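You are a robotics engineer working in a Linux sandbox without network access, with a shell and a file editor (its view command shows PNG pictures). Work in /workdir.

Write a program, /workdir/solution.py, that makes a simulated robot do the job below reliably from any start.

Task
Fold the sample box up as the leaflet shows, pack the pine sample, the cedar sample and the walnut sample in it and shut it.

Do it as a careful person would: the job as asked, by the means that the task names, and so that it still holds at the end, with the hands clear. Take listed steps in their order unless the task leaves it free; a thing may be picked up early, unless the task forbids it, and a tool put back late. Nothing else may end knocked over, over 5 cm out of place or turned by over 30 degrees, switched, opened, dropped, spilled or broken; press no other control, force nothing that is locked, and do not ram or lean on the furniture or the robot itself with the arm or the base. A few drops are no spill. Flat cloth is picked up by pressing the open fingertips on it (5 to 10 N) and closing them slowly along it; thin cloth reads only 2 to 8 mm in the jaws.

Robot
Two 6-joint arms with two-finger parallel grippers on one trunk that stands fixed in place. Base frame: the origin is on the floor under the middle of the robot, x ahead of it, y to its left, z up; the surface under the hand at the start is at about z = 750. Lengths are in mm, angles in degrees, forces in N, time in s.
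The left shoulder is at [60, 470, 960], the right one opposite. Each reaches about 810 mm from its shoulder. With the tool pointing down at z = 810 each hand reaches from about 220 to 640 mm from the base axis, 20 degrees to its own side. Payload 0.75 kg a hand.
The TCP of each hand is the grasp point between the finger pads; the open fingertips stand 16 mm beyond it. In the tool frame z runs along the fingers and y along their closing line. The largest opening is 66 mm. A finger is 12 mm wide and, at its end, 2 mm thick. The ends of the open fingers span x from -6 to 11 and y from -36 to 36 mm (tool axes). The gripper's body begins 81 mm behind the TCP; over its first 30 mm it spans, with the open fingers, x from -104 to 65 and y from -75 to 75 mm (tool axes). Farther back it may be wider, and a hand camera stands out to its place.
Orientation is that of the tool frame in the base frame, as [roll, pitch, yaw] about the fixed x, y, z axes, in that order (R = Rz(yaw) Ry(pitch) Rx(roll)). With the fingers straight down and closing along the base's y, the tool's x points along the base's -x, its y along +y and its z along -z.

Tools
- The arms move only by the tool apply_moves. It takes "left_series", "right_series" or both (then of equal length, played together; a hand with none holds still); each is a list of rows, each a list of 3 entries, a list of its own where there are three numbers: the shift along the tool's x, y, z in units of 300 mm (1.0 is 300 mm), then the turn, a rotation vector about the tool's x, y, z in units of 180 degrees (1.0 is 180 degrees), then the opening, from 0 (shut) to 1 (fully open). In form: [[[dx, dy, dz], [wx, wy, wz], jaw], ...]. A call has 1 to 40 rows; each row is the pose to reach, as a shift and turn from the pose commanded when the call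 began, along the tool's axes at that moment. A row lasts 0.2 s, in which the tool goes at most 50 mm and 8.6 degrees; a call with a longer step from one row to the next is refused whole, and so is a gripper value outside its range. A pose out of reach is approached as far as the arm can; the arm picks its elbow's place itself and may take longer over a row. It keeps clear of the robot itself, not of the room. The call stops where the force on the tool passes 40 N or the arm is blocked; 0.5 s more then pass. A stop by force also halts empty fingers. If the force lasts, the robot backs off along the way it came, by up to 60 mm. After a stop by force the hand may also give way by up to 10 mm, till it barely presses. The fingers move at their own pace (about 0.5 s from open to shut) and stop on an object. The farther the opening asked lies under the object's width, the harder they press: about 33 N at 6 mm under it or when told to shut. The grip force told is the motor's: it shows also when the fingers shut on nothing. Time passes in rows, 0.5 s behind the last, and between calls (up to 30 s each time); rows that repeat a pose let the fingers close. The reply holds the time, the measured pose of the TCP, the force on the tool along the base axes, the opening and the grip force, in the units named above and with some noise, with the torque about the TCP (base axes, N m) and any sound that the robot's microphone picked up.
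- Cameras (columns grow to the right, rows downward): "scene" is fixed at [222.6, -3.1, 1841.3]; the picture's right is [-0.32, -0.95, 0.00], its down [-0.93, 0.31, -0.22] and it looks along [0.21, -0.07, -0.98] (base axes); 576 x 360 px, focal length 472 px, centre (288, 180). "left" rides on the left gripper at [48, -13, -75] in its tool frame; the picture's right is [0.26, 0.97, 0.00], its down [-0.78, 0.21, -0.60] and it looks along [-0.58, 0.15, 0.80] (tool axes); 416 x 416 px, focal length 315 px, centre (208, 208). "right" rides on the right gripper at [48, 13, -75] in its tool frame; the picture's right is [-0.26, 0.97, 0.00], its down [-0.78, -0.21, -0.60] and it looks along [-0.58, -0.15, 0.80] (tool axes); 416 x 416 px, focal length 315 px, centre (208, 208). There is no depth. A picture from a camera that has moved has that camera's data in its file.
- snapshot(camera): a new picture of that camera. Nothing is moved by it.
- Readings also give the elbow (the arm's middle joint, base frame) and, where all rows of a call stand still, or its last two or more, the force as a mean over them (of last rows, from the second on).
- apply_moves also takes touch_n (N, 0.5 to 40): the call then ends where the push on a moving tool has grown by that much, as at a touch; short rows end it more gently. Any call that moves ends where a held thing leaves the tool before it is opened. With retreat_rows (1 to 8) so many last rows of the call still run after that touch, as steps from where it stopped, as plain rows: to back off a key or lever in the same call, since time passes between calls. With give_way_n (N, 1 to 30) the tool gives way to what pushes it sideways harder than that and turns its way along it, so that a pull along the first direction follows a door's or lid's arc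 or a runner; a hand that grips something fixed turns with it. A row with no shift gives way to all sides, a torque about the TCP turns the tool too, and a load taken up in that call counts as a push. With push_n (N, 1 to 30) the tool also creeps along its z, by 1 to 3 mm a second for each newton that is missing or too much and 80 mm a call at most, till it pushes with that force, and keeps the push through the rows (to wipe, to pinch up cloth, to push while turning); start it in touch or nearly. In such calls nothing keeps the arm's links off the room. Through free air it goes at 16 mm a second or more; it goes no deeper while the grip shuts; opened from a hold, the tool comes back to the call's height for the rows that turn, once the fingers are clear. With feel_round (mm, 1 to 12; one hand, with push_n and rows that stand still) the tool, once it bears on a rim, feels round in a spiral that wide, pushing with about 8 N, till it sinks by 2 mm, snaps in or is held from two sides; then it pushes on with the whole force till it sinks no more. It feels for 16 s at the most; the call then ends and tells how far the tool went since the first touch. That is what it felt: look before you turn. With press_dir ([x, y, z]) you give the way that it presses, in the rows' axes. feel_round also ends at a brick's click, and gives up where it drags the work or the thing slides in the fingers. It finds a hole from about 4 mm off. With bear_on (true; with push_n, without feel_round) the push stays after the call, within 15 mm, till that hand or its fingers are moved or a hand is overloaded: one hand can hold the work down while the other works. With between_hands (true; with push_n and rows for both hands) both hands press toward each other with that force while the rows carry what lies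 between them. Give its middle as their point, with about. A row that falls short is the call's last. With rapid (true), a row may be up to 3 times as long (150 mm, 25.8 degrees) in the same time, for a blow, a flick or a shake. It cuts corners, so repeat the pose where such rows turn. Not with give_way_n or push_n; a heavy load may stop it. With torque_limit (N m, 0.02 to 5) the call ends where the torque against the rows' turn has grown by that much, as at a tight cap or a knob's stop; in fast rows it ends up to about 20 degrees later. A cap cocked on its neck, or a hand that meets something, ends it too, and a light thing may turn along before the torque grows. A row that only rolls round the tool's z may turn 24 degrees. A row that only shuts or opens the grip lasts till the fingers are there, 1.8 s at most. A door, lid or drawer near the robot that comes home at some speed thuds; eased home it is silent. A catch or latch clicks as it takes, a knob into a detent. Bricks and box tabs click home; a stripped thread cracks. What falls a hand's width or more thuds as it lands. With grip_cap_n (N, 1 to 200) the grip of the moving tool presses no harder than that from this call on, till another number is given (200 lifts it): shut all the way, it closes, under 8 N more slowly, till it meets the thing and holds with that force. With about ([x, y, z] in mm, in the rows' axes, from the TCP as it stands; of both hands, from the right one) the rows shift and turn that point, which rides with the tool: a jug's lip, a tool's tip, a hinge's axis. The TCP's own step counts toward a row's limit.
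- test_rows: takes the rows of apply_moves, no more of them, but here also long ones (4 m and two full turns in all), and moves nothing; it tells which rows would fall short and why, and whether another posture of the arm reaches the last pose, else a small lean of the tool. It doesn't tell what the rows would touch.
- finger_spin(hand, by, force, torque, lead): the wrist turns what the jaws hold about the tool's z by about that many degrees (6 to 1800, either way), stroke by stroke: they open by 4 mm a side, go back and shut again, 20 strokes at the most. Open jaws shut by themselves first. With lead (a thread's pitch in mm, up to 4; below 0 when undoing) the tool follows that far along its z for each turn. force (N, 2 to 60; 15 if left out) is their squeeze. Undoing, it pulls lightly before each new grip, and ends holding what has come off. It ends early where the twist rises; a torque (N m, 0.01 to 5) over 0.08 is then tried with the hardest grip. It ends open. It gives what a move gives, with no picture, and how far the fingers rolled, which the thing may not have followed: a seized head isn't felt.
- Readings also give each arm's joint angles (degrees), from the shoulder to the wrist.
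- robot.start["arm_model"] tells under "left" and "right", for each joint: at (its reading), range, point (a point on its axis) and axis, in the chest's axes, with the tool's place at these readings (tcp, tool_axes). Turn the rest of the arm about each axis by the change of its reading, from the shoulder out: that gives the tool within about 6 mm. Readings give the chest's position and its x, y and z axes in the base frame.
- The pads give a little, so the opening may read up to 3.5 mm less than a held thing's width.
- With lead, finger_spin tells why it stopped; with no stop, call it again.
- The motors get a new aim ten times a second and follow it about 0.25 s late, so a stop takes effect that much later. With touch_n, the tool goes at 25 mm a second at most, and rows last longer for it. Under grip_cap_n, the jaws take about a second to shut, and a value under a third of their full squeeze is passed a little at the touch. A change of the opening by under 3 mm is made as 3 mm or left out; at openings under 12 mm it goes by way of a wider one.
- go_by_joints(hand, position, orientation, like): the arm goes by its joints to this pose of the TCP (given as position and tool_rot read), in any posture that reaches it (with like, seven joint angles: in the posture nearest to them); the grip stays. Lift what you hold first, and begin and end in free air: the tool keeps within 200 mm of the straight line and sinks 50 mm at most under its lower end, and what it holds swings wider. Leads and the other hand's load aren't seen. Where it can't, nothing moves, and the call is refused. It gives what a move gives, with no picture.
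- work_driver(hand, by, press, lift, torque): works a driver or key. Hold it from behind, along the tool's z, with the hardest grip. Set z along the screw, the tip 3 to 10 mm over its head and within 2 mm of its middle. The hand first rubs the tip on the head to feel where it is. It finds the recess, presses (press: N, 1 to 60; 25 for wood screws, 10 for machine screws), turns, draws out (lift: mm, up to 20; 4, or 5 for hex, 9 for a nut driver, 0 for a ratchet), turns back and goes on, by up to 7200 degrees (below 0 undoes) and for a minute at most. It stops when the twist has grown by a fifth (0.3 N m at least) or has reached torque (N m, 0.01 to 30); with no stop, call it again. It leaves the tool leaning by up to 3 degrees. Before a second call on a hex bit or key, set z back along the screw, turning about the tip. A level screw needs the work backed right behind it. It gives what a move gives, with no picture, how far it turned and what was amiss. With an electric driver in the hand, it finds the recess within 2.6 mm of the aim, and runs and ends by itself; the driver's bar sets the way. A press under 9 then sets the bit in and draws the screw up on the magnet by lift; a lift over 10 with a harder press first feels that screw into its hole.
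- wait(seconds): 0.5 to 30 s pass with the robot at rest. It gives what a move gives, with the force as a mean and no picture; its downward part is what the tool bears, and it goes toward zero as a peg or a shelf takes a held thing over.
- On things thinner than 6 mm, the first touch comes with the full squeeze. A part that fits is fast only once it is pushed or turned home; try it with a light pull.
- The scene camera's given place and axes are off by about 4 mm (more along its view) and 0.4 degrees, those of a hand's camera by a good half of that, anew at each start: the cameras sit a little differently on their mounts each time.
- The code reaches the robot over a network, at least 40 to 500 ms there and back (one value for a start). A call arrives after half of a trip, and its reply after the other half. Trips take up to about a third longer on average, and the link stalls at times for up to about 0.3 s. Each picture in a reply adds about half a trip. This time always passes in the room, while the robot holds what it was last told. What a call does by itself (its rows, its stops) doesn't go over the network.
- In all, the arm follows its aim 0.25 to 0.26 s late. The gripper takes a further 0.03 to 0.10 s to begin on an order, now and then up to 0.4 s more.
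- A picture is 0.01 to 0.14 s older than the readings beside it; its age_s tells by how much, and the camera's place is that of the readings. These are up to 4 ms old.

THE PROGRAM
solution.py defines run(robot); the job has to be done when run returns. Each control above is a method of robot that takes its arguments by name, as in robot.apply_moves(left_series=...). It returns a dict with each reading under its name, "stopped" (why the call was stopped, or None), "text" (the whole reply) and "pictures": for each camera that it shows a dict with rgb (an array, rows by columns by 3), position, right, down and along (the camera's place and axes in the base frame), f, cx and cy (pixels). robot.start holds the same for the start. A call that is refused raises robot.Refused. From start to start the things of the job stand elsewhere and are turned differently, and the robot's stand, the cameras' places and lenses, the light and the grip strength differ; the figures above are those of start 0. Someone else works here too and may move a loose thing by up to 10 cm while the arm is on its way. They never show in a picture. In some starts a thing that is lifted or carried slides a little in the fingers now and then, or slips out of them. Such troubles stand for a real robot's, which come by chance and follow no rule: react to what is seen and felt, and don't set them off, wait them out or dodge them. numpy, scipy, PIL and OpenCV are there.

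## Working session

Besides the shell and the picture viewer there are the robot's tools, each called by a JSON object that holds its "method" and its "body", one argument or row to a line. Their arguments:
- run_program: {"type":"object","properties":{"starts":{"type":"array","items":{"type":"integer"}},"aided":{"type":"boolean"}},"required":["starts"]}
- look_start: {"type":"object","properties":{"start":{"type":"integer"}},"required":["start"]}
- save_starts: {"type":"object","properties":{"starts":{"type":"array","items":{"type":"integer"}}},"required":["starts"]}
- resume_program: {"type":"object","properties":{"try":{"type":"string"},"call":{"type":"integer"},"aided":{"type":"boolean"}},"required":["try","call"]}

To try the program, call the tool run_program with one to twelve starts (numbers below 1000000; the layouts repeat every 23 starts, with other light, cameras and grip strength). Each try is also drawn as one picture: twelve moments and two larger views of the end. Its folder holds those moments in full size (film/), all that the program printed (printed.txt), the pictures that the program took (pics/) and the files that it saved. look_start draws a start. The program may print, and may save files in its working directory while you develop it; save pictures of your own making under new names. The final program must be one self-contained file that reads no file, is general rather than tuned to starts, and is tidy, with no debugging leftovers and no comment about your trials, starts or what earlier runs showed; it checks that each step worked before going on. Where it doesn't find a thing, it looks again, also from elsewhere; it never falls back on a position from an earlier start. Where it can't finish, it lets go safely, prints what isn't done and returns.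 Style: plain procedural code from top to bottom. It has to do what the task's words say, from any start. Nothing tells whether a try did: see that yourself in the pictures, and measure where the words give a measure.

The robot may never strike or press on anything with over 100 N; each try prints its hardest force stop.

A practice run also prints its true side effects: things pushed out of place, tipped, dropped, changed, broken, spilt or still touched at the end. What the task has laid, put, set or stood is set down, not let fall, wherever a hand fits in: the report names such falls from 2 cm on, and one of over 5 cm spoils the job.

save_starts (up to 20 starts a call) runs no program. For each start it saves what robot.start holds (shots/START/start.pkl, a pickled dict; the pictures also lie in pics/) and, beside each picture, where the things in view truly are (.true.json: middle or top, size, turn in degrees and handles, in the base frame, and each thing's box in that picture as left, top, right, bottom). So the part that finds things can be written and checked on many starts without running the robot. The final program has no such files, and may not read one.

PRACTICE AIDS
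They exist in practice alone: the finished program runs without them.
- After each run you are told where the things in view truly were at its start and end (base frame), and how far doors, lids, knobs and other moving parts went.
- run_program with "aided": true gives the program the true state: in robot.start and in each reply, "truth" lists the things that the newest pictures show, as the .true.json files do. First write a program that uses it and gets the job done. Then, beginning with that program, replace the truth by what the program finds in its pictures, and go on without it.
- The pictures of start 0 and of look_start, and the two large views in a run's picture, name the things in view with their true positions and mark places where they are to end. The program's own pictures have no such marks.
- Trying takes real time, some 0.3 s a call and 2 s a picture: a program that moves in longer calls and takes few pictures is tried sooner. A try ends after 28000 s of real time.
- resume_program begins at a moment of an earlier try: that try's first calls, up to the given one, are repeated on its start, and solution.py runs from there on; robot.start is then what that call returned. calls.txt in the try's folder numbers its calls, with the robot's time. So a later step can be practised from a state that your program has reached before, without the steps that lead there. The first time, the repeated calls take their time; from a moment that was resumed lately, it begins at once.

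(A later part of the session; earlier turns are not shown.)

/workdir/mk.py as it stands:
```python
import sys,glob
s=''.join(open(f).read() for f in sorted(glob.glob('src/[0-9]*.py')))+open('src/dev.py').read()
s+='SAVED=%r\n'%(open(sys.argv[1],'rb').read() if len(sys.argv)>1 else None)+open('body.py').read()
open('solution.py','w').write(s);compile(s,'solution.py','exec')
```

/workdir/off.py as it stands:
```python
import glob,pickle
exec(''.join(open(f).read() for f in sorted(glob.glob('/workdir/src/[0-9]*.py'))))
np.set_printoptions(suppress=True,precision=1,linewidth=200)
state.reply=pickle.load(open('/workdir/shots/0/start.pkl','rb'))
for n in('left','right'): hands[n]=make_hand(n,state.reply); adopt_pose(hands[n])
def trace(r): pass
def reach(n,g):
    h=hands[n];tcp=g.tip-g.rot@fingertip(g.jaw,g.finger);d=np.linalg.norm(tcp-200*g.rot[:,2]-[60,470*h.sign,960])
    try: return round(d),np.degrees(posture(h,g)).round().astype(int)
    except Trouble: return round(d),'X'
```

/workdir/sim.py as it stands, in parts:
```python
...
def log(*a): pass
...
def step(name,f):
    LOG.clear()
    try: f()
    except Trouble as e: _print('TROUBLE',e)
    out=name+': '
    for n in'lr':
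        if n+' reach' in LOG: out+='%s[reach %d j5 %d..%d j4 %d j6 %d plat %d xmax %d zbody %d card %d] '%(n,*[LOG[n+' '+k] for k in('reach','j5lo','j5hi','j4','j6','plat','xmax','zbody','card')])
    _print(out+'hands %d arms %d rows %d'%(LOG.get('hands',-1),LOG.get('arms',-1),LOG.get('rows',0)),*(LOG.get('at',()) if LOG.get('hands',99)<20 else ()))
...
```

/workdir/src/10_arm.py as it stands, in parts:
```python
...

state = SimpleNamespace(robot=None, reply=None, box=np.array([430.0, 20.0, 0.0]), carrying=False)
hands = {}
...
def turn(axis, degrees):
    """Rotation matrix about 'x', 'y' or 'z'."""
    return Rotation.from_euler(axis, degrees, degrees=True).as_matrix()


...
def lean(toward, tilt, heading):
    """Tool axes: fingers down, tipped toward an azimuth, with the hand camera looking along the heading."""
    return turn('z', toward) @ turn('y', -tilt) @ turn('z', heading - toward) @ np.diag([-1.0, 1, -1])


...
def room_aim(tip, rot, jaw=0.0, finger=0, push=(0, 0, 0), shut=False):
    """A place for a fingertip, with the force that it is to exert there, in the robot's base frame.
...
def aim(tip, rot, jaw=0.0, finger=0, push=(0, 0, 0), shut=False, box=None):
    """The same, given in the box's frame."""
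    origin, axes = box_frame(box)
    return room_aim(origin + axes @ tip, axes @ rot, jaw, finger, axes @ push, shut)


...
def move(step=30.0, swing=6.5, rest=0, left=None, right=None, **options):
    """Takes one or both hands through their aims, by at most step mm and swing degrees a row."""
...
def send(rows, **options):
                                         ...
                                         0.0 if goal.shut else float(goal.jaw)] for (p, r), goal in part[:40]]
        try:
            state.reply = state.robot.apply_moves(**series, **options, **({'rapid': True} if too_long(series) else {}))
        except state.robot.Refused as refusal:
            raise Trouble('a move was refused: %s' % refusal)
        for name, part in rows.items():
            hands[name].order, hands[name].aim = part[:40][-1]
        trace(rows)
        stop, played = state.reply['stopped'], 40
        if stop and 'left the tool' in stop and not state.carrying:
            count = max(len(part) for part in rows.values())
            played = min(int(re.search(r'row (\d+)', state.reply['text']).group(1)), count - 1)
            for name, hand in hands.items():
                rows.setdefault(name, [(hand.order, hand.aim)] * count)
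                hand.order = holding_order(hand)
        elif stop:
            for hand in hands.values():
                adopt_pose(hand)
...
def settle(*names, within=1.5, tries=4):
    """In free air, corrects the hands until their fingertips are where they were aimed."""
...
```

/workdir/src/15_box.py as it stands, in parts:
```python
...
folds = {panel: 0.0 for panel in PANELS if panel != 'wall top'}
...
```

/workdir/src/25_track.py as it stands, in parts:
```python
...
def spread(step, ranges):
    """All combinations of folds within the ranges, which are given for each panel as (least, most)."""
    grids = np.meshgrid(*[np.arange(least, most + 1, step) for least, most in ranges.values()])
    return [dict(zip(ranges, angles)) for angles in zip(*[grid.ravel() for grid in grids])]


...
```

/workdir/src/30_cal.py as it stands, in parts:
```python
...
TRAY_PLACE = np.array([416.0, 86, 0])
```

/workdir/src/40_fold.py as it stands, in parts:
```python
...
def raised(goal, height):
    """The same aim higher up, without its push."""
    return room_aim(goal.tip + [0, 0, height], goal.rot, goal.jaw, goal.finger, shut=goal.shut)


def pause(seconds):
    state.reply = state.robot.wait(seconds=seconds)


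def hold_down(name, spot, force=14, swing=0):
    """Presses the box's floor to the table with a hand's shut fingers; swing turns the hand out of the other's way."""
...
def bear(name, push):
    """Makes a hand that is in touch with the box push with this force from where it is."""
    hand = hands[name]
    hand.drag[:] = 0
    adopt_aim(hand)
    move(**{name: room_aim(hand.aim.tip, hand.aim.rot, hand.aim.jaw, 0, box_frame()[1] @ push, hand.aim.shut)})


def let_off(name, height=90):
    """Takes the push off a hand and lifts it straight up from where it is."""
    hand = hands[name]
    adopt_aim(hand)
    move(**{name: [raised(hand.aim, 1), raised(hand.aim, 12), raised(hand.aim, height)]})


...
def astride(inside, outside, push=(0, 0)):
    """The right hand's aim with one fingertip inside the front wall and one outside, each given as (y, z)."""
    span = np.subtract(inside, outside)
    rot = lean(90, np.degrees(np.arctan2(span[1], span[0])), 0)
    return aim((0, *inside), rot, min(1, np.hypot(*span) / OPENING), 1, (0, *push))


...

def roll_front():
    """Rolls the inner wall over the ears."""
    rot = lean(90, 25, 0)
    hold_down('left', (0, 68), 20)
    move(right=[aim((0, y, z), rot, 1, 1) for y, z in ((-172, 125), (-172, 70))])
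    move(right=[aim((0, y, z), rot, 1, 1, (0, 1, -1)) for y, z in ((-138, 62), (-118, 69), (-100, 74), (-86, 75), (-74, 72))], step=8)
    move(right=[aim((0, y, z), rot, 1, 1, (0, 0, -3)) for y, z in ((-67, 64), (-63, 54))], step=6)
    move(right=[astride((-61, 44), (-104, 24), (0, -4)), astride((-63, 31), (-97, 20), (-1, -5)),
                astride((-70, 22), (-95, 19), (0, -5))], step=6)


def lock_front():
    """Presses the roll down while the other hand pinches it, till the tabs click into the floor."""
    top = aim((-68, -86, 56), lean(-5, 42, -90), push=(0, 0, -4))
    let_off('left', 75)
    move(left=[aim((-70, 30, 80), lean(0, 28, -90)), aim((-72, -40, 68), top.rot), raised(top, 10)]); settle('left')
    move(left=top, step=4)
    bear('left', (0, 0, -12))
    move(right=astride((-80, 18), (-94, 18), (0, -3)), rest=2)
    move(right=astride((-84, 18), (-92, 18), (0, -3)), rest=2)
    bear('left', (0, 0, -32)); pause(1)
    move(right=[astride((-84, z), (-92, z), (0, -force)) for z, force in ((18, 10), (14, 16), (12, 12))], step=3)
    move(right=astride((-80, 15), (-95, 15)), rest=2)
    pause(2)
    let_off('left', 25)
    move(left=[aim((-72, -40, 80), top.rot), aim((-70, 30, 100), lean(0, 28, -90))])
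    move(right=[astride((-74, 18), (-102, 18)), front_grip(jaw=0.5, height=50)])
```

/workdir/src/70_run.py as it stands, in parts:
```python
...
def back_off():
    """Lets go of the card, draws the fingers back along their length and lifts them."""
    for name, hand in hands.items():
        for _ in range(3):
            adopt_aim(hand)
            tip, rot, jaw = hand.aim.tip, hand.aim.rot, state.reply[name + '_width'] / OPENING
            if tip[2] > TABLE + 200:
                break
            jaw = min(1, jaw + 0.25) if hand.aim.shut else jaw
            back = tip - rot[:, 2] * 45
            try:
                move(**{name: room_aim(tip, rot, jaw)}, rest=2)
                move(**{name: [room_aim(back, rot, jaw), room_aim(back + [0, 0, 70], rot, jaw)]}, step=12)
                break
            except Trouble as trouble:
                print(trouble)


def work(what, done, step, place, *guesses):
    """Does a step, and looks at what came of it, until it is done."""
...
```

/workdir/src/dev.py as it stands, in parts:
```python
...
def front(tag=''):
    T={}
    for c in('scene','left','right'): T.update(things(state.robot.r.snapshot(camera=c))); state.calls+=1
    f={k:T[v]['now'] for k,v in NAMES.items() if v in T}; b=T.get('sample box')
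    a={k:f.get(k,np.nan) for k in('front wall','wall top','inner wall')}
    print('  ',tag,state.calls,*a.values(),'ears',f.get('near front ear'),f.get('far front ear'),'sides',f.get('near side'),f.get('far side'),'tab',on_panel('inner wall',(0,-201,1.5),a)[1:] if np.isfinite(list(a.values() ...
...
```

{"method": "resume_program", "body": {
  "try": "065_start9",
  "call": 210,
  "aided": true
}}

```text
start 9: the program ran to its end; ended at 414 s after 47 calls; force stops 0; side effects: none; picture: runs/066_start9/film.png
truly, at the start (base frame, mm): sample box middle [429.0, -27.0, 751.0], turned 6.0 degrees; pine sample middle [336.0, -298.0, 763.0], turned -63.0 degrees; sample box inside top [429.0, -26.0, 753.0], turned 6.0 degrees; cedar sample middle [478.0, -308.0, 763.0], turned -90.0 degrees; walnut sample middle [557.0, -262.0, 763.0], turned -119.0 degrees; sample box left side middle [318.0, -39.0, 751.0], turned to 0.0 degrees (shut 90.0, open 0.0); sample box left back ear middle [306.0, 77.0, 751.0], turned to 0.0 degrees (shut 90.0, open 0.0); sample box back wall middle [417.0, 89.0, 751.0], turned to -0.0 degrees (shut 90.0, open 0.0); sample box left front ear middle [330.0, -156.0, 751.0], turned to -0.0 degrees (shut 90.0, open 0.0); sample box left lid wing middle [304.0, 194.0, 751.0], turned to 0.0 degrees (shut 90.0, open 0.0); sample box front wall middle [441.0, -144.0, 751.0], turned to -0.0 degrees (shut 90.0, open 0.0); sample box lid middle [406.0, 201.0, 751.0], turned to 0.0 degrees (shut 90.0, open 0.0); sample box right side middle [541.0, -16.0, 751.0], turned to 0.0 degrees (shut 90.0, open 0.0); sample box right back ear middle [529.0, 100.0, 751.0], turned to 0.0 degrees (shut 90.0, open 0.0); sample box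 wall top middle [444.0, -173.0, 751.0], turned to -0.0 degrees (shut 90.0, open 0.0); sample box inner wall middle [447.0, -201.0, 751.0], turned to 0.0 degrees (shut 90.0, open 0.0)
truly, at the end (base frame, mm): sample box middle [414.0, 79.0, 752.0], turned 1.0 degrees; pine sample middle [336.0, -298.0, 763.0], turned -63.0 degrees; sample box inside top [414.0, 81.0, 753.0], turned 1.0 degrees; cedar sample middle [478.0, -308.0, 763.0], turned -90.0 degrees; walnut sample middle [557.0, -262.0, 763.0], turned -119.0 degrees; sample box inner wall middle [417.0, -22.0, 811.0], turned to 42.4 degrees (shut 90.0, open 0.0); sample box wall top middle [417.0, -44.0, 794.0], turned to 54.4 degrees (shut 90.0, open 0.0); sample box front wall middle [417.0, -29.0, 771.0], turned to 50.4 degrees (shut 90.0, open 0.0); sample box right front ear middle [473.0, -8.0, 777.0], turned to 89.5 degrees (shut 90.0, open 0.0); sample box left front ear middle [359.0, -12.0, 777.0], turned to 87.3 degrees (shut 90.0, open 0.0); sample box lid middle [408.0, 308.0, 751.0], turned to 0.0 degrees (shut 90.0, open 0.0); sample box right back ear middle [470.0, 168.0, 777.0], turned to 90.4 degrees (shut 90.0, open 0.0); sample box left back ear middle [354.0, 164.0, 777.0], turned to 93.7 degrees (shut 90.0, open 0.0); sample box back wall middle [411.0, 196.0, 752.0], turned to -0.0 degrees (shut 90.0, open 0.0); sample box right lid wing middle [510.0, 314.0, 752.0], turned to 0.1 degrees (shut 90.0, open 0.0); sample box left lid wing middle [306.0, 309.0, 752.0], turned to 0.0 degrees (shut 90.0, open 0.0)
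truly, parts that move: sample box left side turns from 90 (shut) to 0 (open) degrees: 0 at the start, 0 to 159.8 on the way, 90 at the end; sample box left back ear turns from 90 (shut) to 0 (open) degrees: 0 at the start, -74.7 to 159.2 on the way, 93.7 at the end; sample box back wall turns from 90 (shut) to 0 (open) degrees: -0 at the start, -0.2 to 3.2 on the way, -0 at the end; sample box left front ear turns from 90 (shut) to 0 (open) degrees: -0 at the start, -74.8 to 148 on the way, 87.3 at the end; sample box left lid wing turns from 90 (shut) to 0 (open) degrees: 0 at the start, 0 to 0.1 on the way, 0 at the end; sample box front wall turns from 90 (shut) to 0 (open) degrees: -0 at the start, -0.1 to 90.8 on the way, 50.4 at the end; sample box lid turns from 90 (shut) to 0 (open) degrees: 0 at the start, -0.2 to 2.4 on the way, 0 at the end; sample box right side turns from 90 (shut) to 0 (open) degrees: 0 at the start, 0 to 160.7 on the way, 90.4 at the end
#211 380s job | l* [-6 72 1] e[-0.4 0.7 -0.2] F[0 -1 16] 16 w0.0/26 | r [-1 -73 20] e[-1. 6.9 2.1] F[-11 -13 4] 17 w19.6/32
   half 214 88.8 96.5 63.3 ears 89.5 89.6 sides 90.0 90.4 tab [-66.9   4. ] moved [1.  0.5 0.2]
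#215 381s job | l* [-6 72 1] e[-0.4 0.6 -0.2] F[0 -1 16] 16 w0.0/25 | r [-1 -73 20] e[-0.9 10.8 2. ] F[10 13 6] 18 w19.4/31
   pinched 218 88.8 95.7 64.3 ears None None sides 90.0 90.4 tab [-67.1   4. ] moved [1.  0.5 0.2]
#219 384s let_off | l [-6 73 77] e[-0.5 1. 0.4] F[0 0 -6] 6 w0.0/25 | r* [-1 -73 20] e[-1. 10.5 2.1] F[7 11 7] 15 w19.3/31
#220 386s job | l [-69 -84 68] e[-1.1 2.1 1.6] F[-2 9 2] 10 w0.0/26 | r* [-1 -74 20] e[-1.1 10.2 2.2] F[6 10 6] 13 w19.0/29
#221 387s settle | l [-68 -87 65] e[-0.1 -0.6 -0.7] F[-2 11 1] 12 w0.0/26 | r* [-1 -74 20] e[-1.1 10.2 2.2] F[5 9 7] 13 w19.0/29
#222 388s job | l [-69 -87 51] e[-1.2 -1.4 -5.1] F[-1 7 4] 8 w0.0/26 | r* [-1 -74 20] e[-1.1 10.1 2.2] F[6 9 6] 12 w19.0/30
#223 389s bear | l [-69 -87 51] e[-0.1 0. -0.3] F[-2 7 10] 13 w0.0/26 | r* [-1 -74 20] e[-1. 10. 2.2] F[6 9 6] 12 w18.8/29
   10N 227 88.8 91.6 70.1 ears None None sides 90.0 90.4 tab [-68.5   4. ] moved [1.  0.5 0.2]
#228 392s bear | l [-69 -87 50] e[-0. 0. -0.1] F[0 3 18] 18 w0.0/26 | r* [-1 -74 21] e[-1.2 9.6 2.5] F[6 8 6] 12 w18.6/29
   16N 232 88.8 91.0 71.1 ears None None sides 90.0 90.4 tab [-68.8   3.9] moved [1.  0.5 0.2]
#233 394s bear | l [-69 -87 50] e[0. 0. -0.1] F[1 2 23] 24 w0.0/26 | r* [-1 -75 21] e[-1.2 9.4 2.5] F[4 8 6] 11 w18.5/28
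   22N 237 88.8 90.6 71.7 ears None None sides 90.0 90.4 tab [-69.    3.9] moved [1.  0.5 0.2]
#238 397s bear | l [-69 -87 50] e[0. 0.1 -0.1] F[1 1 31] 31 w0.0/26 | r* [-1 -75 21] e[-1.2 9.3 2.5] F[4 6 6] 9 w18.4/27
   28N 242 88.8 90.3 72.1 ears None None sides 90.0 90.4 tab [-69.1   3.9] moved [1.  0.5 0.2]
#243 400s job | l* [-69 -87 50] e[-0. 0.1 -0. ] F[1 1 30] 30 w0.0/26 | r [-1 -75 20] e[-1.3 5.1 5.5] F[-12 -15 4] 19 w18.2/27
   eased 247 88.8 90.0 72.6 ears None None sides 90.0 90.4 tab [-69.2   3.9] moved [1.  0.5 0.2]
#248 404s let_off | l [-67 -87 73] e[2. 0.3 -2.1] F[1 -1 -5] 5 w0.0/26
#249 406s job | l [-69 32 99] e[1.2 1.7 -1.3] F[3 -7 -3] 8 w0.0/26
#250 408s job | r [0 -88 67] e[0.1 0.2 -2.8] F[12 15 -3] 19 w31.4/2
   free 253 85.4 76.0 58.7 ears None None sides 90.0 90.4 tab [-49.7  21.5] moved [  1.  -12.5   0.2]
257 rtfw 0.89 413,79,2  ns=89 ffe=89 nfe=86 fw=52 iw=48
```

```bash
cd /workdir; cat > body.py <<'E'
def job():
    state.verbose=True
    move(right=[astride((-65, 16), (-97, 18), (0, -2)),astride((-63, 9), (-99, 14), (0, -1))], step=4, rest=1); front('low')
    move(right=[astride((-72, 10), (-97, 13)), astride((-80, 11), (-95, 13))], step=4, rest=1); front('half')
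    g=astride((-83, 12), (-93, 12)); g.shut=True
    move(right=g, rest=2); front('pinched')
    g=astride((-83, 11), (-93, 11),(0,-12)); g.shut=True
    move(right=g, rest=2); front('down')
E
python3 mk.py runs/065_start9/state_rolled.pkl
```

```text
(no output)
```

{"method": "resume_program", "body": {
  "try": "065_start9",
  "call": 210,
  "aided": true
}}

```text
start 9: the program ran to its end; ended at 378 s after 0 calls; force stops 0; side effects: sample box is still touched; sample box inner is still touched; picture: runs/067_start9/film.png
truly, at the start (base frame, mm): sample box middle [429.0, -27.0, 751.0], turned 6.0 degrees; pine sample middle [336.0, -298.0, 763.0], turned -63.0 degrees; sample box inside top [429.0, -26.0, 753.0], turned 6.0 degrees; cedar sample middle [478.0, -308.0, 763.0], turned -90.0 degrees; walnut sample middle [557.0, -262.0, 763.0], turned -119.0 degrees; sample box left side middle [318.0, -39.0, 751.0], turned to 0.0 degrees (shut 90.0, open 0.0); sample box left back ear middle [306.0, 77.0, 751.0], turned to 0.0 degrees (shut 90.0, open 0.0); sample box back wall middle [417.0, 89.0, 751.0], turned to -0.0 degrees (shut 90.0, open 0.0); sample box left front ear middle [330.0, -156.0, 751.0], turned to -0.0 degrees (shut 90.0, open 0.0); sample box left lid wing middle [304.0, 194.0, 751.0], turned to 0.0 degrees (shut 90.0, open 0.0); sample box front wall middle [441.0, -144.0, 751.0], turned to -0.0 degrees (shut 90.0, open 0.0); sample box lid middle [406.0, 201.0, 751.0], turned to 0.0 degrees (shut 90.0, open 0.0); sample box right side middle [541.0, -16.0, 751.0], turned to 0.0 degrees (shut 90.0, open 0.0); sample box right back ear middle [529.0, 100.0, 751.0], turned to 0.0 degrees (shut 90.0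, open 0.0); sample box wall top middle [444.0, -173.0, 751.0], turned to -0.0 degrees (shut 90.0, open 0.0); sample box inner wall middle [447.0, -201.0, 751.0], turned to 0.0 degrees (shut 90.0, open 0.0)
truly, at the end (base frame, mm): sample box middle [416.0, 78.0, 751.0], turned 1.0 degrees; pine sample middle [336.0, -298.0, 763.0], turned -63.0 degrees; sample box inside top [416.0, 80.0, 753.0], turned 1.0 degrees; cedar sample middle [478.0, -308.0, 763.0], turned -90.0 degrees; walnut sample middle [557.0, -262.0, 763.0], turned -119.0 degrees; sample box inner wall middle [417.0, 4.0, 780.0], turned to 57.0 degrees (shut 90.0, open 0.0); sample box front wall middle [417.0, -14.0, 777.0], turned to 88.6 degrees (shut 90.0, open 0.0); sample box wall top middle [417.0, -11.0, 802.0], turned to 96.6 degrees (shut 90.0, open 0.0); sample box back wall middle [414.0, 195.0, 751.0], turned to 0.1 degrees (shut 90.0, open 0.0); sample box left back ear middle [357.0, 164.0, 777.0], turned to 94.0 degrees (shut 90.0, open 0.0); sample box right back ear middle [472.0, 167.0, 777.0], turned to 90.7 degrees (shut 90.0, open 0.0); sample box left side middle [329.0, 77.0, 777.0], turned to 90.0 degrees (shut 90.0, open 0.0); sample box right side middle [502.0, 79.0, 777.0], turned to 90.4 degrees (shut 90.0, open 0.0); sample box lid middle [413.0, 307.0, 752.0], turned to -0.1 degrees (shut 90.0, open 0.0); sample box left lid wing middle [311.0, 309.0, 752.0], turned to 0.0 degrees (shut 90.0, open 0.0); sample box right lid wing middle [515.0, 312.0, 752.0], turned to 0.1 degrees (shut 90.0, open 0.0)
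truly, parts that move: sample box left side turns from 90 (shut) to 0 (open) degrees: 0 at the start, 0 to 90 on the way, 90 at the end; sample box left back ear turns from 90 (shut) to 0 (open) degrees: 0 at the start, 0 to 94 on the way, 94 at the end; sample box back wall turns from 90 (shut) to 0 (open) degrees: -0 at the start, -0 to 0.1 on the way, 0.1 at the end; sample box left front ear turns from 90 (shut) to 0 (open) degrees: -0 at the start, -0 to -0 on the way, -0 at the end; sample box left lid wing turns from 90 (shut) to 0 (open) degrees: 0 at the start, 0 to 0 on the way, 0 at the end; sample box front wall turns from 90 (shut) to 0 (open) degrees: -0 at the start, -0 to 88.6 on the way, 88.6 at the end; sample box lid turns from 90 (shut) to 0 (open) degrees: 0 at the start, -0.1 to 0 on the way, -0.1 at the end; sample box right side turns from 90 (shut) to 0 (open) degrees: 0 at the start, 0 to 90.4 on the way, 90.4 at the end
FAILED 210 ['job', 'move', 'joints_for'] Trouble("a pose is out of the right arm's reach")
```

```bash
cd /workdir; python3 - <<'E'
s=open('src/40_fold.py').read()
s=s.replace("rot = lean(90, np.degrees(np.arctan2(span[1], span[0])), 0)","rot = turn('x', np.degrees(np.arctan2(span[1], span[0]))) @ lean(0, 13, 0)")
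open('src/40_fold.py','w').write(s)
E
cat > tmp/t8.py <<'E'
exec(open('sim.py').read())
state.box=TRAY_PLACE+[0,0,0]
folds.update({k:90 for k in folds if 'side' in k or 'ear' in k}); folds.update({'front wall':90,'inner wall':90})
step('roll',roll_front)
step('x',lambda:move(right=[astride((-65, 16), (-97, 18), (0, -2)),astride((-63, 9), (-99, 14), (0, -1)),astride((-72, 10), (-97, 13)), astride((-80, 11), (-95, 13)),astride((-83, 12), (-93, 12))], step=4, rest=1))
E
python3 tmp/t8.py; python3 mk.py runs/065_start9/state_rolled.pkl
```

```text
roll: l[reach 433 j5 35..49 j4 37 j6 96 plat 160 xmax 430 zbody 53 card 46] r[reach 545 j5 28..53 j4 31 j6 60 plat 151 xmax 435 zbody 80 card 32] hands 35 arms 111 rows 57
x: r[reach 591 j5 61..78 j4 15 j6 61 plat 151 xmax 413 zbody 72 card 22] hands 13 arms 57 rows 13 [-11.   2. 140.] [-0. 68.  5.] [ -0. -81.  17.]
```

{"method": "resume_program", "body": {
  "try": "065_start9",
  "call": 210,
  "aided": true
}}

```text
start 9: the program ran to its end; ended at 388 s after 17 calls; force stops 0; side effects: sample box is still touched; sample box front is still touched; sample box inner is still touched; picture: runs/068_start9/film.png
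truly, at the start (base frame, mm): sample box middle [429.0, -27.0, 751.0], turned 6.0 degrees; pine sample middle [336.0, -298.0, 763.0], turned -63.0 degrees; sample box inside top [429.0, -26.0, 753.0], turned 6.0 degrees; cedar sample middle [478.0, -308.0, 763.0], turned -90.0 degrees; walnut sample middle [557.0, -262.0, 763.0], turned -119.0 degrees; sample box left side middle [318.0, -39.0, 751.0], turned to 0.0 degrees (shut 90.0, open 0.0); sample box left back ear middle [306.0, 77.0, 751.0], turned to 0.0 degrees (shut 90.0, open 0.0); sample box back wall middle [417.0, 89.0, 751.0], turned to -0.0 degrees (shut 90.0, open 0.0); sample box left front ear middle [330.0, -156.0, 751.0], turned to -0.0 degrees (shut 90.0, open 0.0); sample box left lid wing middle [304.0, 194.0, 751.0], turned to 0.0 degrees (shut 90.0, open 0.0); sample box front wall middle [441.0, -144.0, 751.0], turned to -0.0 degrees (shut 90.0, open 0.0); sample box lid middle [406.0, 201.0, 751.0], turned to 0.0 degrees (shut 90.0, open 0.0); sample box right side middle [541.0, -16.0, 751.0], turned to 0.0 degrees (shut 90.0, open 0.0); sample box right back ear middle [529.0, 100.0, 751.0], turned to 0.0 degrees (shut 90.0, open 0.0); sample box wall top middle [444.0, -173.0, 751.0], turned to -0.0 degrees (shut 90.0, open 0.0); sample box inner wall middle [447.0, -201.0, 751.0], turned to 0.0 degrees (shut 90.0, open 0.0)
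truly, at the end (base frame, mm): sample box middle [417.0, 79.0, 751.0], turned 1.0 degrees; pine sample middle [336.0, -298.0, 763.0], turned -63.0 degrees; sample box inside top [417.0, 80.0, 753.0], turned 1.0 degrees; cedar sample middle [478.0, -308.0, 763.0], turned -90.0 degrees; sample box inner wall middle [419.0, -7.0, 780.0], turned to 112.8 degrees (shut 90.0, open 0.0); sample box front wall middle [419.0, -13.0, 777.0], turned to 90.1 degrees (shut 90.0, open 0.0); sample box wall top middle [419.0, -10.0, 804.0], turned to 67.1 degrees (shut 90.0, open 0.0); sample box back wall middle [414.0, 196.0, 751.0], turned to 0.1 degrees (shut 90.0, open 0.0); sample box left back ear middle [357.0, 164.0, 777.0], turned to 93.9 degrees (shut 90.0, open 0.0); sample box right front ear middle [476.0, -8.0, 777.0], turned to 89.7 degrees (shut 90.0, open 0.0); sample box right back ear middle [473.0, 168.0, 777.0], turned to 90.7 degrees (shut 90.0, open 0.0); sample box left side middle [330.0, 77.0, 777.0], turned to 90.0 degrees (shut 90.0, open 0.0); sample box right side middle [503.0, 81.0, 777.0], turned to 90.4 degrees (shut 90.0, open 0.0); sample box lid middle [412.0, 308.0, 752.0], turned to -0.1 degrees (shut 90.0, open 0.0); sample box left lid wing middle [310.0, 309.0, 752.0], turned to 0.0 degrees (shut 90.0, open 0.0); sample box right lid wing middle [513.0, 313.0, 752.0], turned to 0.1 degrees (shut 90.0, open 0.0)
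truly, parts that move: sample box left side turns from 90 (shut) to 0 (open) degrees: 0 at the start, 0 to 90 on the way, 90 at the end; sample box left back ear turns from 90 (shut) to 0 (open) degrees: 0 at the start, 0 to 94 on the way, 93.9 at the end; sample box back wall turns from 90 (shut) to 0 (open) degrees: -0 at the start, -0 to 0.5 on the way, 0.1 at the end; sample box left front ear turns from 90 (shut) to 0 (open) degrees: -0 at the start, -0 to -0 on the way, -0 at the end; sample box left lid wing turns from 90 (shut) to 0 (open) degrees: 0 at the start, 0 to 0 on the way, 0 at the end; sample box front wall turns from 90 (shut) to 0 (open) degrees: -0 at the start, -0 to 90.1 on the way, 90.1 at the end; sample box lid turns from 90 (shut) to 0 (open) degrees: 0 at the start, -0.1 to 0 on the way, -0.1 at the end; sample box right side turns from 90 (shut) to 0 (open) degrees: 0 at the start, 0 to 90.4 on the way, 90.4 at the end
#211 381s job | l* [-6 72 1] e[-0.4 0.6 -0.3] F[0 -2 16] 17 w0.0/26 | r [-2 -60 9] e[-2.5 3.3 -0.4] F[-11 -14 0] 18 w36.2/5
   low 214 88.4 93.3 56.7 ears None None sides 90.0 90.4 tab [-59.    8.5] moved [1.  0.5 0.2]
#215 384s job | l* [-5 72 1] e[-0.2 0.8 -0.1] F[2 1 3] 4 w0.0/26 | r [0 -81 13] e[0.1 -1.1 2.4] F[-9 -12 1] 15 w14.8/0 stopped in row 7 (right hand): the held thing left the tool; the commanded pose is now the measured one
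#216 384s job | l [-5 72 1] e[-0.1 0.9 -0.4] F[2 -2 18] 18 w0.0/26 | r [0 -81 13] e[0.5 -0.5 2.2] F[7 10 -2] 13 w14.8/0
   half 219 89.7 69.8 107.6 ears None 89.6 sides 90.0 90.4 tab [-82.7   3.6] moved [2.  1.5 0.2]
#220 386s job | l* [-5 72 1] e[0. 1. -0.5] F[1 -2 20] 20 w0.0/26 | r [0 -83 13] e[0.4 -0.3 1.2] F[7 13 1] 14 w8.2/33
   pinched 223 90.1 66.9 113.1 ears None 89.7 sides 90.0 90.4 tab [-85.1   3.8] moved [2.  1.5 0.2]
#224 388s job | l* [-5 72 1] e[0.1 1. -0.6] F[1 -2 19] 19 w0.0/26 | r [0 -83 13] e[0.5 -0.2 1.9] F[-6 -7 19] 21 w8.2/33
   down 227 90.1 67.1 112.8 ears None 89.7 sides 90.0 90.4 tab [-85.    3.8] moved [2.  1.5 0.2]
```

```bash
cd /workdir; cat > body.py <<'E'
def job():
    state.verbose=True
    move(right=[astride((-65, 16), (-97, 18), (0, -2)),astride((-63, 9), (-99, 14), (0, -1))], step=4, rest=1)
    move(right=[astride((-72, 10), (-97, 13)), astride((-80, 11), (-95, 13))], step=4, rest=1)
    def pinch(z,f=0):
        g=astride((-83, z), (-93, z),(0,-f)); g.shut=True; return g
    move(right=pinch(14), rest=2); front('pinched')
    move(right=pinch(14), rest=6, grip_cap_n=8); front('cap8')
    move(right=[pinch(12,8),pinch(9,10)], step=2, rest=2); front('down')
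    top = aim((-68, -86, 56), lean(-5, 42, -90), push=(0, 0, -4))
    let_off('left', 75)
    move(left=[aim((-70, 30, 80), lean(0, 28, -90)), aim((-72, -40, 68), top.rot), raised(top, 10)]); settle('left')
    move(left=top, step=4)
    for f in (12,22):
        bear('left', (0, 0, -f)); pause(1); front('%dN'%f)
E
python3 mk.py runs/065_start9/state_rolled.pkl; cat >> tmp/t8.py <<'E'
top = aim((-68, -86, 56), lean(-5, 42, -90), push=(0, 0, -4))
step('top',lambda:(let_off('left', 75),move(left=[aim((-70, 30, 80), lean(0, 28, -90)), aim((-72, -40, 68), top.rot), raised(top, 10),top])))
E
python3 tmp/t8.py
```

```text
roll: l[reach 433 j5 35..49 j4 37 j6 96 plat 160 xmax 430 zbody 53 card 46] r[reach 545 j5 28..53 j4 31 j6 60 plat 151 xmax 435 zbody 80 card 32] hands 35 arms 111 rows 57
x: r[reach 591 j5 61..78 j4 15 j6 61 plat 151 xmax 413 zbody 72 card 22] hands 13 arms 57 rows 13 [-11.   2. 140.] [-0. 68.  5.] [ -0. -81.  17.]
top: l[reach 482 j5 33..50 j4 58 j6 85 plat 27 xmax 430 zbody 53 card 47] hands 1 arms 9 rows 20 [-79. -95.  77.] [-68. -86.  66.] [ -0. -88.  12.]
```

```bash
cd /workdir; python3 - <<'E'
s=open('body.py').read()
s=s.replace("    top = aim(","    g=aim((0,-88,11),lean(90,0,0),.12,0,(0,0,-3),True); move(right=g); front('upright')\n    top = aim(")
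open('body.py','w').write(s)
E
python3 mk.py runs/065_start9/state_rolled.pkl
```

```text
(no output)
```

{"method": "resume_program", "body": {
  "try": "065_start9",
  "call": 210,
  "aided": true
}}

```text
start 9: the program ran to its end; ended at 401 s after 31 calls; force stops 0; side effects: sample box front is still touched; sample box roll is still touched; sample box inner is still touched; picture: runs/069_start9/film.png
truly, at the start (base frame, mm): sample box middle [429.0, -27.0, 751.0], turned 6.0 degrees; pine sample middle [336.0, -298.0, 763.0], turned -63.0 degrees; sample box inside top [429.0, -26.0, 753.0], turned 6.0 degrees; cedar sample middle [478.0, -308.0, 763.0], turned -90.0 degrees; walnut sample middle [557.0, -262.0, 763.0], turned -119.0 degrees; sample box left side middle [318.0, -39.0, 751.0], turned to 0.0 degrees (shut 90.0, open 0.0); sample box left back ear middle [306.0, 77.0, 751.0], turned to 0.0 degrees (shut 90.0, open 0.0); sample box back wall middle [417.0, 89.0, 751.0], turned to -0.0 degrees (shut 90.0, open 0.0); sample box left front ear middle [330.0, -156.0, 751.0], turned to -0.0 degrees (shut 90.0, open 0.0); sample box left lid wing middle [304.0, 194.0, 751.0], turned to 0.0 degrees (shut 90.0, open 0.0); sample box front wall middle [441.0, -144.0, 751.0], turned to -0.0 degrees (shut 90.0, open 0.0); sample box lid middle [406.0, 201.0, 751.0], turned to 0.0 degrees (shut 90.0, open 0.0); sample box right side middle [541.0, -16.0, 751.0], turned to 0.0 degrees (shut 90.0, open 0.0); sample box right back ear middle [529.0, 100.0, 751.0], turned to 0.0 degrees (shut 90.0, open 0.0); sample box wall top middle [444.0, -173.0, 751.0], turned to -0.0 degrees (shut 90.0, open 0.0); sample box inner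 wall middle [447.0, -201.0, 751.0], turned to 0.0 degrees (shut 90.0, open 0.0)
truly, at the end (base frame, mm): sample box middle [418.0, 78.0, 753.0], turned 1.0 degrees; pine sample middle [336.0, -298.0, 763.0], turned -63.0 degrees; cedar sample middle [478.0, -308.0, 763.0], turned -90.0 degrees; walnut sample middle [557.0, -262.0, 763.0], turned -119.0 degrees; sample box front wall middle [420.0, -13.0, 779.0], turned to 90.5 degrees (shut 90.0, open 0.0); sample box inner wall middle [420.0, -7.0, 779.0], turned to 95.1 degrees (shut 90.0, open 0.0); sample box wall top middle [419.0, -9.0, 804.0], turned to 85.4 degrees (shut 90.0, open 0.0); sample box left side middle [331.0, 76.0, 777.0], turned to 90.0 degrees (shut 90.0, open 0.0); sample box right side middle [504.0, 80.0, 780.0], turned to 90.4 degrees (shut 90.0, open 0.0); sample box left back ear middle [358.0, 163.0, 777.0], turned to 93.9 degrees (shut 90.0, open 0.0); sample box right back ear middle [474.0, 167.0, 779.0], turned to 90.7 degrees (shut 90.0, open 0.0); sample box back wall middle [416.0, 195.0, 753.0], turned to 0.3 degrees (shut 90.0, open 0.0); sample box lid middle [414.0, 307.0, 754.0], turned to -0.0 degrees (shut 90.0, open 0.0); sample box left lid wing middle [312.0, 309.0, 752.0], turned to 0.1 degrees (shut 90.0, open 0.0); sample box right lid wing middle [515.0, 313.0, 756.0], turned to 0.1 degrees (shut 90.0, open 0.0); leaflet middle [725.0, 142.0, 883.0], turned -85.0 degrees
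truly, parts that move: sample box left side turns from 90 (shut) to 0 (open) degrees: 0 at the start, 0 to 90 on the way, 90 at the end; sample box left back ear turns from 90 (shut) to 0 (open) degrees: 0 at the start, 0 to 94 on the way, 93.9 at the end; sample box back wall turns from 90 (shut) to 0 (open) degrees: -0 at the start, -0 to 0.5 on the way, 0.3 at the end; sample box left front ear turns from 90 (shut) to 0 (open) degrees: -0 at the start, -0 to -0 on the way, -0 at the end; sample box left lid wing turns from 90 (shut) to 0 (open) degrees: 0 at the start, 0 to 0.1 on the way, 0.1 at the end; sample box front wall turns from 90 (shut) to 0 (open) degrees: -0 at the start, -0 to 90.5 on the way, 90.5 at the end; sample box lid turns from 90 (shut) to 0 (open) degrees: 0 at the start, -0.2 to 0 on the way, -0 at the end; sample box right side turns from 90 (shut) to 0 (open) degrees: 0 at the start, 0 to 90.4 on the way, 90.4 at the end
#211 380s job | l* [-6 72 1] e[-0.3 0.7 -0.5] F[0 -2 16] 16 w0.0/26 | r [-2 -60 13] e[-1.8 3.4 3.9] F[-11 -15 6] 20 w36.2/1
#212 382s job | l* [-6 72 1] e[-0.4 1.1 -0.4] F[1 -2 18] 19 w0.0/26 | r [0 -75 16] e[0.2 4.6 4.7] F[9 14 0] 17 w16.9/19
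#213 384s job | l* [-6 72 1] e[-0.3 1.5 -0.4] F[1 -1 19] 19 w0.0/25 | r [1 -83 17] e[1.1 0.3 2.8] F[10 14 -1] 17 w8.2/33
   pinched 216 90.1 67.7 112.2 ears None 89.7 sides 90.0 90.4 tab [-85.    3.7] moved [2.  1.5 0.2]
#217 386s job | l* [-6 72 1] e[-0.3 1.5 -0.4] F[1 -2 18] 18 w0.0/26 | r [1 -82 17] e[1.1 0.7 2.6] F[8 10 2] 13 w8.8/8
   cap8 220 90.0 69.6 110.5 ears None 89.6 sides 90.0 90.4 tab [-85.1   3.5] moved [2.  1.5 0.2]
#221 388s job | l* [-6 72 1] e[-0.3 1.4 -0.4] F[0 0 18] 19 w0.0/26 | r [-1 -82 6] e[-0.6 0.8 -2.7] F[4 8 9] 12 w9.4/6 heard: click, click
   down 224 89.6 81.3 99.1 ears None 89.6 sides 90.0 90.4 tab [-85.    2.2] moved [2.  1.5 0.2]
#225 389s job | l* [-6 72 1] e[-0.3 1.4 -0.3] F[0 0 19] 19 w0.0/26 | r [-3 -87 5] e[-3.1 0.8 -5.8] F[-13 -14 0] 19 w9.1/6
   upright 228 89.6 81.3 99.1 ears None 89.6 sides 90.0 90.4 tab [-85.    2.2] moved [2.  1.5 0.2]
#229 392s let_off | l [-5 72 76] e[0.2 -0.1 0.3] F[0 0 -6] 6 w0.0/26 | r* [-3 -88 6] e[-2.7 0.1 -5.5] F[-12 -11 1] 16 w9.0/6
#230 395s job | l [-69 -86 66] e[-1.1 0.1 -0.4] F[-3 9 2] 10 w0.0/26 | r* [-2 -88 6] e[-2.2 -0.1 -5.3] F[-9 -9 1] 13 w9.0/6
#231 396s job | l [-71 -85 52] e[-2.8 0.6 -4. ] F[-1 -1 5] 5 w0.0/26 | r* [-2 -88 6] e[-1.8 -0.4 -5.3] F[-9 -10 1] 13 w9.0/6
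#232 397s bear | l [-71 -85 51] e[-0.1 0.5 -0.5] F[1 2 10] 10 w0.0/26 | r* [-2 -88 6] e[-1.8 -0.3 -5.3] F[-10 -10 1] 14 w9.0/6
   12N 236 90.3 81.4 99.1 ears None 89.8 sides 90.0 90.4 tab [-85.1   2.1] moved [3.  0.5 0.2]
#237 399s bear | l [-71 -84 51] e[-0.2 0.3 -0.4] F[2 -1 19] 20 w0.0/25 | r* [-2 -88 6] e[-1.9 -0.2 -5.4] F[-10 -9 2] 13 w9.0/7
   22N 241 90.5 85.3 95.2 ears None None sides 90.0 90.4 tab [-85.1   1.6] moved [3.  0.5 0.2]
```

```bash
cd /workdir; python3 - <<'E'
s=open('src/40_fold.py').read()
a=s.index('def roll_front')
s=s[:a]+'''def roll_front():
    """Rolls the inner wall over the ears and draws it in against them."""
    rot = lean(90, 25, 0)
    if folds['inner wall'] < 35:
        move(right=[aim((0, y, z), rot, 1, 1) for y, z in ((-172, 125), (-172, 70))])
        move(right=[aim((0, y, z), rot, 1, 1, (0, 1, -1))
                    for y, z in ((-138, 62), (-118, 69), (-100, 74), (-86, 75), (-74, 72))], step=8)
        move(right=[aim((0, y, z), rot, 1, 1, (0, 0, -3)) for y, z in ((-67, 64), (-63, 54))], step=6)
        move(right=astride((-61, 44), (-104, 24), (0, -4)), step=6)
    else:
        move(right=[astride((-130, 150), (-175, 102)), astride((-112, 95), (-157, 47))])
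        move(right=[astride((-88, 76), (-131, 26)), astride((-54, 74), (-97, 24), (2, 0)),
                    astride((-50, 58), (-96, 22), (2, -2)), astride((-57, 42), (-96, 21), (0, -3))], step=8)
    move(right=[astride((-63, 31), (-97, 20), (-1, -5)), astride((-66, 18), (-97, 18), (0, -3)),
                astride((-63, 9), (-99, 14), (0, -1))], step=5, rest=1)
    move(right=[astride((-72, 10), (-97, 13)), astride((-80, 11), (-95, 13))], step=4, rest=1)


def lock_front():
    """Rolls the front wall over, and slides a light pinch down on it till the tabs click into the floor."""
    def pinch(z, force=0, tilt=13):
        return aim((0, -88, z), lean(0, tilt, 0), 0.14, 0, (0, 0, -force), True)

    hold_down('left', (0, 74), 20)
    roll_front()
    state.clicks = 0
    move(right=pinch(16), rest=2)
    move(right=pinch(16), rest=5, grip_cap_n=8)
    move(right=[pinch(14, 8), pinch(11, 10)], step=2, rest=2)
    log('clicks', state.clicks)
    let_off('left', 75)
    if state.clicks < 2:
        top = aim((-68, -86, 54), lean(-5, 42, -90), push=(0, 0, -4))
        move(right=pinch(14, 2, 0))
        move(left=[aim((-70, 30, 80), lean(0, 28, -90)), aim((-72, -40, 68), top.rot), raised(top, 12)])
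        settle('left')
        move(left=top, step=4)
        bear('left', (0, 0, -26))
        move(right=[pinch(12, 8, 0), pinch(9, 10, 0)], step=2, rest=4)
        let_off('left', 25)
        move(left=[aim((-72, -40, 80), top.rot), aim((-70, 30, 100), lean(0, 28, -90))])
    move(right=astride((-74, 14), (-102, 14)), rest=2, grip_cap_n=200)
    move(right=[astride((-60, 40), (-112, 34)), astride((-60, 100), (-120, 80))], step=15)
'''
open('src/40_fold.py','w').write(s)
s=open('src/10_arm.py').read()
s=s.replace("carrying=False)","carrying=False, clicks=0)")
s=s.replace("""        stop, played = state.reply['stopped'], 40
""","""        state.clicks += state.reply['text'].count('click')
        stop, played = state.reply['stopped'], 40
""")
open('src/10_arm.py','w').write(s)
s=open('src/70_run.py').read()
s=s.replace("move(**{name: room_aim(tip, rot, jaw)}, rest=2)","move(**{name: room_aim(tip, rot, jaw)}, rest=2, grip_cap_n=200)")
s+='''    work('locking the front wall', lambda: folds['front wall'] > 82 and folds['inner wall'] > 80, lock_front, TRAY_PLACE,
         spread(5, {'front wall': (30, 95), 'inner wall': (15, 90)}))
'''
open('src/70_run.py','w').write(s)
E
cat > tmp/t8.py <<'E'
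exec(open('sim.py').read())
def settle(*a): pass
state.box=TRAY_PLACE+[0,0,0]
folds.update({k:90 for k in folds if 'side' in k or 'ear' in k}); folds.update({'front wall':90,'inner wall':20})
step('lock',lock_front); folds['inner wall']=90
step('lock',lock_front)
E
python3 tmp/t8.py; echo 'def job():
    fold_tray()' > body.py;  python3 mk.py runs/066_start9/state_257.pkl
```

```text
lock: l[reach 483 j5 33..51 j4 58 j6 96 plat 27 xmax 430 zbody 53 card 42] r[reach 591 j5 28..78 j4 31 j6 61 plat 151 xmax 442 zbody 72 card 0] hands 8 arms 18 rows 141 [-62. -81.  90.] [-68. -86.  79.] [ -0. -88.   9.]
lock: l[reach 483 j5 33..51 j4 58 j6 86 plat 27 xmax 430 zbody 53 card 49] r[reach 591 j5 17..78 j4 102 j6 61 plat 151 xmax 442 zbody 51 card 22] hands 8 arms 18 rows 126 [-62. -81.  90.] [-68. -86.  79.] [ -0. -88.   9.]
```

```bash
cd /workdir; python3 - <<'E'
s=open('src/40_fold.py').read()
s=s.replace("""    rot = turn('x', np.degrees(np.arctan2(span[1], span[0]))) @ lean(0, 13, 0)
""","""    tilt = np.degrees(np.arctan2(span[1], span[0]))
    rot = turn('x', tilt) @ lean(0, np.interp(tilt, [0, 20], [13, 0]), 0)
""")
s=s.replace("aim((-68, -86, 54)","aim((-72, -86, 54)").replace("(-72, -40, 68)","(-74, -40, 68)").replace("(-72, -40, 80)","(-74, -40, 80)")
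open('src/40_fold.py','w').write(s)
E
python3 tmp/t8.py;  python3 mk.py runs/066_start9/state_257.pkl
```

```text
lock: l[reach 481 j5 33..51 j4 58 j6 96 plat 23 xmax 430 zbody 53 card 44] r[reach 591 j5 41..78 j4 31 j6 61 plat 151 xmax 442 zbody 72 card 0] hands 11 arms 18 rows 141 [-62. -81.  90.] [-72. -86.  79.] [ -0. -88.   9.]
lock: l[reach 481 j5 33..51 j4 58 j6 86 plat 23 xmax 430 zbody 53 card 49] r[reach 591 j5 35..78 j4 76 j6 61 plat 151 xmax 454 zbody 55 card 22] hands 11 arms 18 rows 127 [-62. -81.  90.] [-72. -86.  79.] [ -0. -88.   9.]
```

{"method": "resume_program", "body": {
  "try": "066_start9",
  "call": 257,
  "aided": true
}}

```text
start 9: the program ran to its end; ended at 495 s after 42 calls; force stops 0; side effects: none; picture: runs/070_start9/film.png
truly, at the start (base frame, mm): sample box middle [429.0, -27.0, 751.0], turned 6.0 degrees; pine sample middle [336.0, -298.0, 763.0], turned -63.0 degrees; sample box inside top [429.0, -26.0, 753.0], turned 6.0 degrees; cedar sample middle [478.0, -308.0, 763.0], turned -90.0 degrees; walnut sample middle [557.0, -262.0, 763.0], turned -119.0 degrees; sample box left side middle [318.0, -39.0, 751.0], turned to 0.0 degrees (shut 90.0, open 0.0); sample box left back ear middle [306.0, 77.0, 751.0], turned to 0.0 degrees (shut 90.0, open 0.0); sample box back wall middle [417.0, 89.0, 751.0], turned to -0.0 degrees (shut 90.0, open 0.0); sample box left front ear middle [330.0, -156.0, 751.0], turned to -0.0 degrees (shut 90.0, open 0.0); sample box left lid wing middle [304.0, 194.0, 751.0], turned to 0.0 degrees (shut 90.0, open 0.0); sample box front wall middle [441.0, -144.0, 751.0], turned to -0.0 degrees (shut 90.0, open 0.0); sample box lid middle [406.0, 201.0, 751.0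], turned to 0.0 degrees (shut 90.0, open 0.0); sample box right side middle [541.0, -16.0, 751.0], turned to 0.0 degrees (shut 90.0, open 0.0); sample box right back ear middle [529.0, 100.0, 751.0], turned to 0.0 degrees (shut 90.0, open 0.0); sample box wall top middle [444.0, -173.0, 751.0], turned to -0.0 degrees (shut 90.0, open 0.0); sample box inner wall middle [447.0, -201.0, 751.0], turned to 0.0 degrees (shut 90.0, open 0.0)
truly, at the end (base frame, mm): sample box middle [418.0, 86.0, 752.0], turned 1.0 degrees; pine sample middle [336.0, -298.0, 763.0], turned -63.0 degrees; sample box inside top [418.0, 88.0, 753.0], turned 1.0 degrees; cedar sample middle [478.0, -308.0, 763.0], turned -90.0 degrees; walnut sample middle [557.0, -262.0, 763.0], turned -119.0 degrees; sample box wall top middle [420.0, -2.0, 802.0], turned to 91.9 degrees (shut 90.0, open 0.0); sample box front wall middle [420.0, -6.0, 777.0], turned to 89.5 degrees (shut 90.0, open 0.0); sample box inner wall middle [420.0, 2.0, 777.0], turned to 87.3 degrees (shut 90.0, open 0.0); sample box lid middle [412.0, 315.0, 751.0], turned to 0.0 degrees (shut 90.0, open 0.0); sample box right back ear middle [474.0, 176.0, 777.0], turned to 90.3 degrees (shut 90.0, open 0.0); sample box left back ear middle [358.0, 171.0, 777.0], turned to 93.6 degrees (shut 90.0, open 0.0); sample box back wall middle [415.0, 203.0, 752.0], turned to -0.0 degrees (shut 90.0, open 0.0); sample box right lid wing middle [514.0, 321.0, 752.0], turned to 0.3 degrees (shut 90.0, open 0.0); sample box left lid wing middle [310.0, 316.0, 752.0], turned to 0.2 degrees (shut 90.0, open 0.0); sample box lid flap middle [410.0, 423.0, 752.0], turned to 0.1 degrees (shut 90.0, open 0.0); sample box right side middle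 [504.0, 88.0, 777.0], turned to 90.4 degrees (shut 90.0, open 0.0)
truly, parts that move: sample box left side turns from 90 (shut) to 0 (open) degrees: 0 at the start, 0 to 90.1 on the way, 90 at the end; sample box left back ear turns from 90 (shut) to 0 (open) degrees: 0 at the start, 0 to 94 on the way, 93.6 at the end; sample box back wall turns from 90 (shut) to 0 (open) degrees: -0 at the start, -0 to 2.3 on the way, -0 at the end; sample box left front ear turns from 90 (shut) to 0 (open) degrees: -0 at the start, -0 to 89.8 on the way, 89.6 at the end; sample box left lid wing turns from 90 (shut) to 0 (open) degrees: 0 at the start, 0 to 0.2 on the way, 0.2 at the end; sample box front wall turns from 90 (shut) to 0 (open) degrees: -0 at the start, -0 to 90.5 on the way, 89.5 at the end; sample box lid turns from 90 (shut) to 0 (open) degrees: 0 at the start, -0.2 to 2.4 on the way, 0 at the end; sample box right side turns from 90 (shut) to 0 (open) degrees: 0 at the start, 0 to 90.5 on the way, 90.4 at the end
#268 438s lock_front | l* [-6 79 1] e[-0.4 1.2 -0.5] F[1 -2 18] 19 w0.0/26 | r [-2 -87 4] e[-2.5 1.4 -7. ] F[5 7 9] 12 w9.2/6 heard: click, click
275 ltfw 0.86 414,84,2  ffe=84(90) nfe=84(90) fw=89 iw=68(90)
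299 ltfw 0.89 417,87,2  ffe=95 nfe=75 iw=90
```

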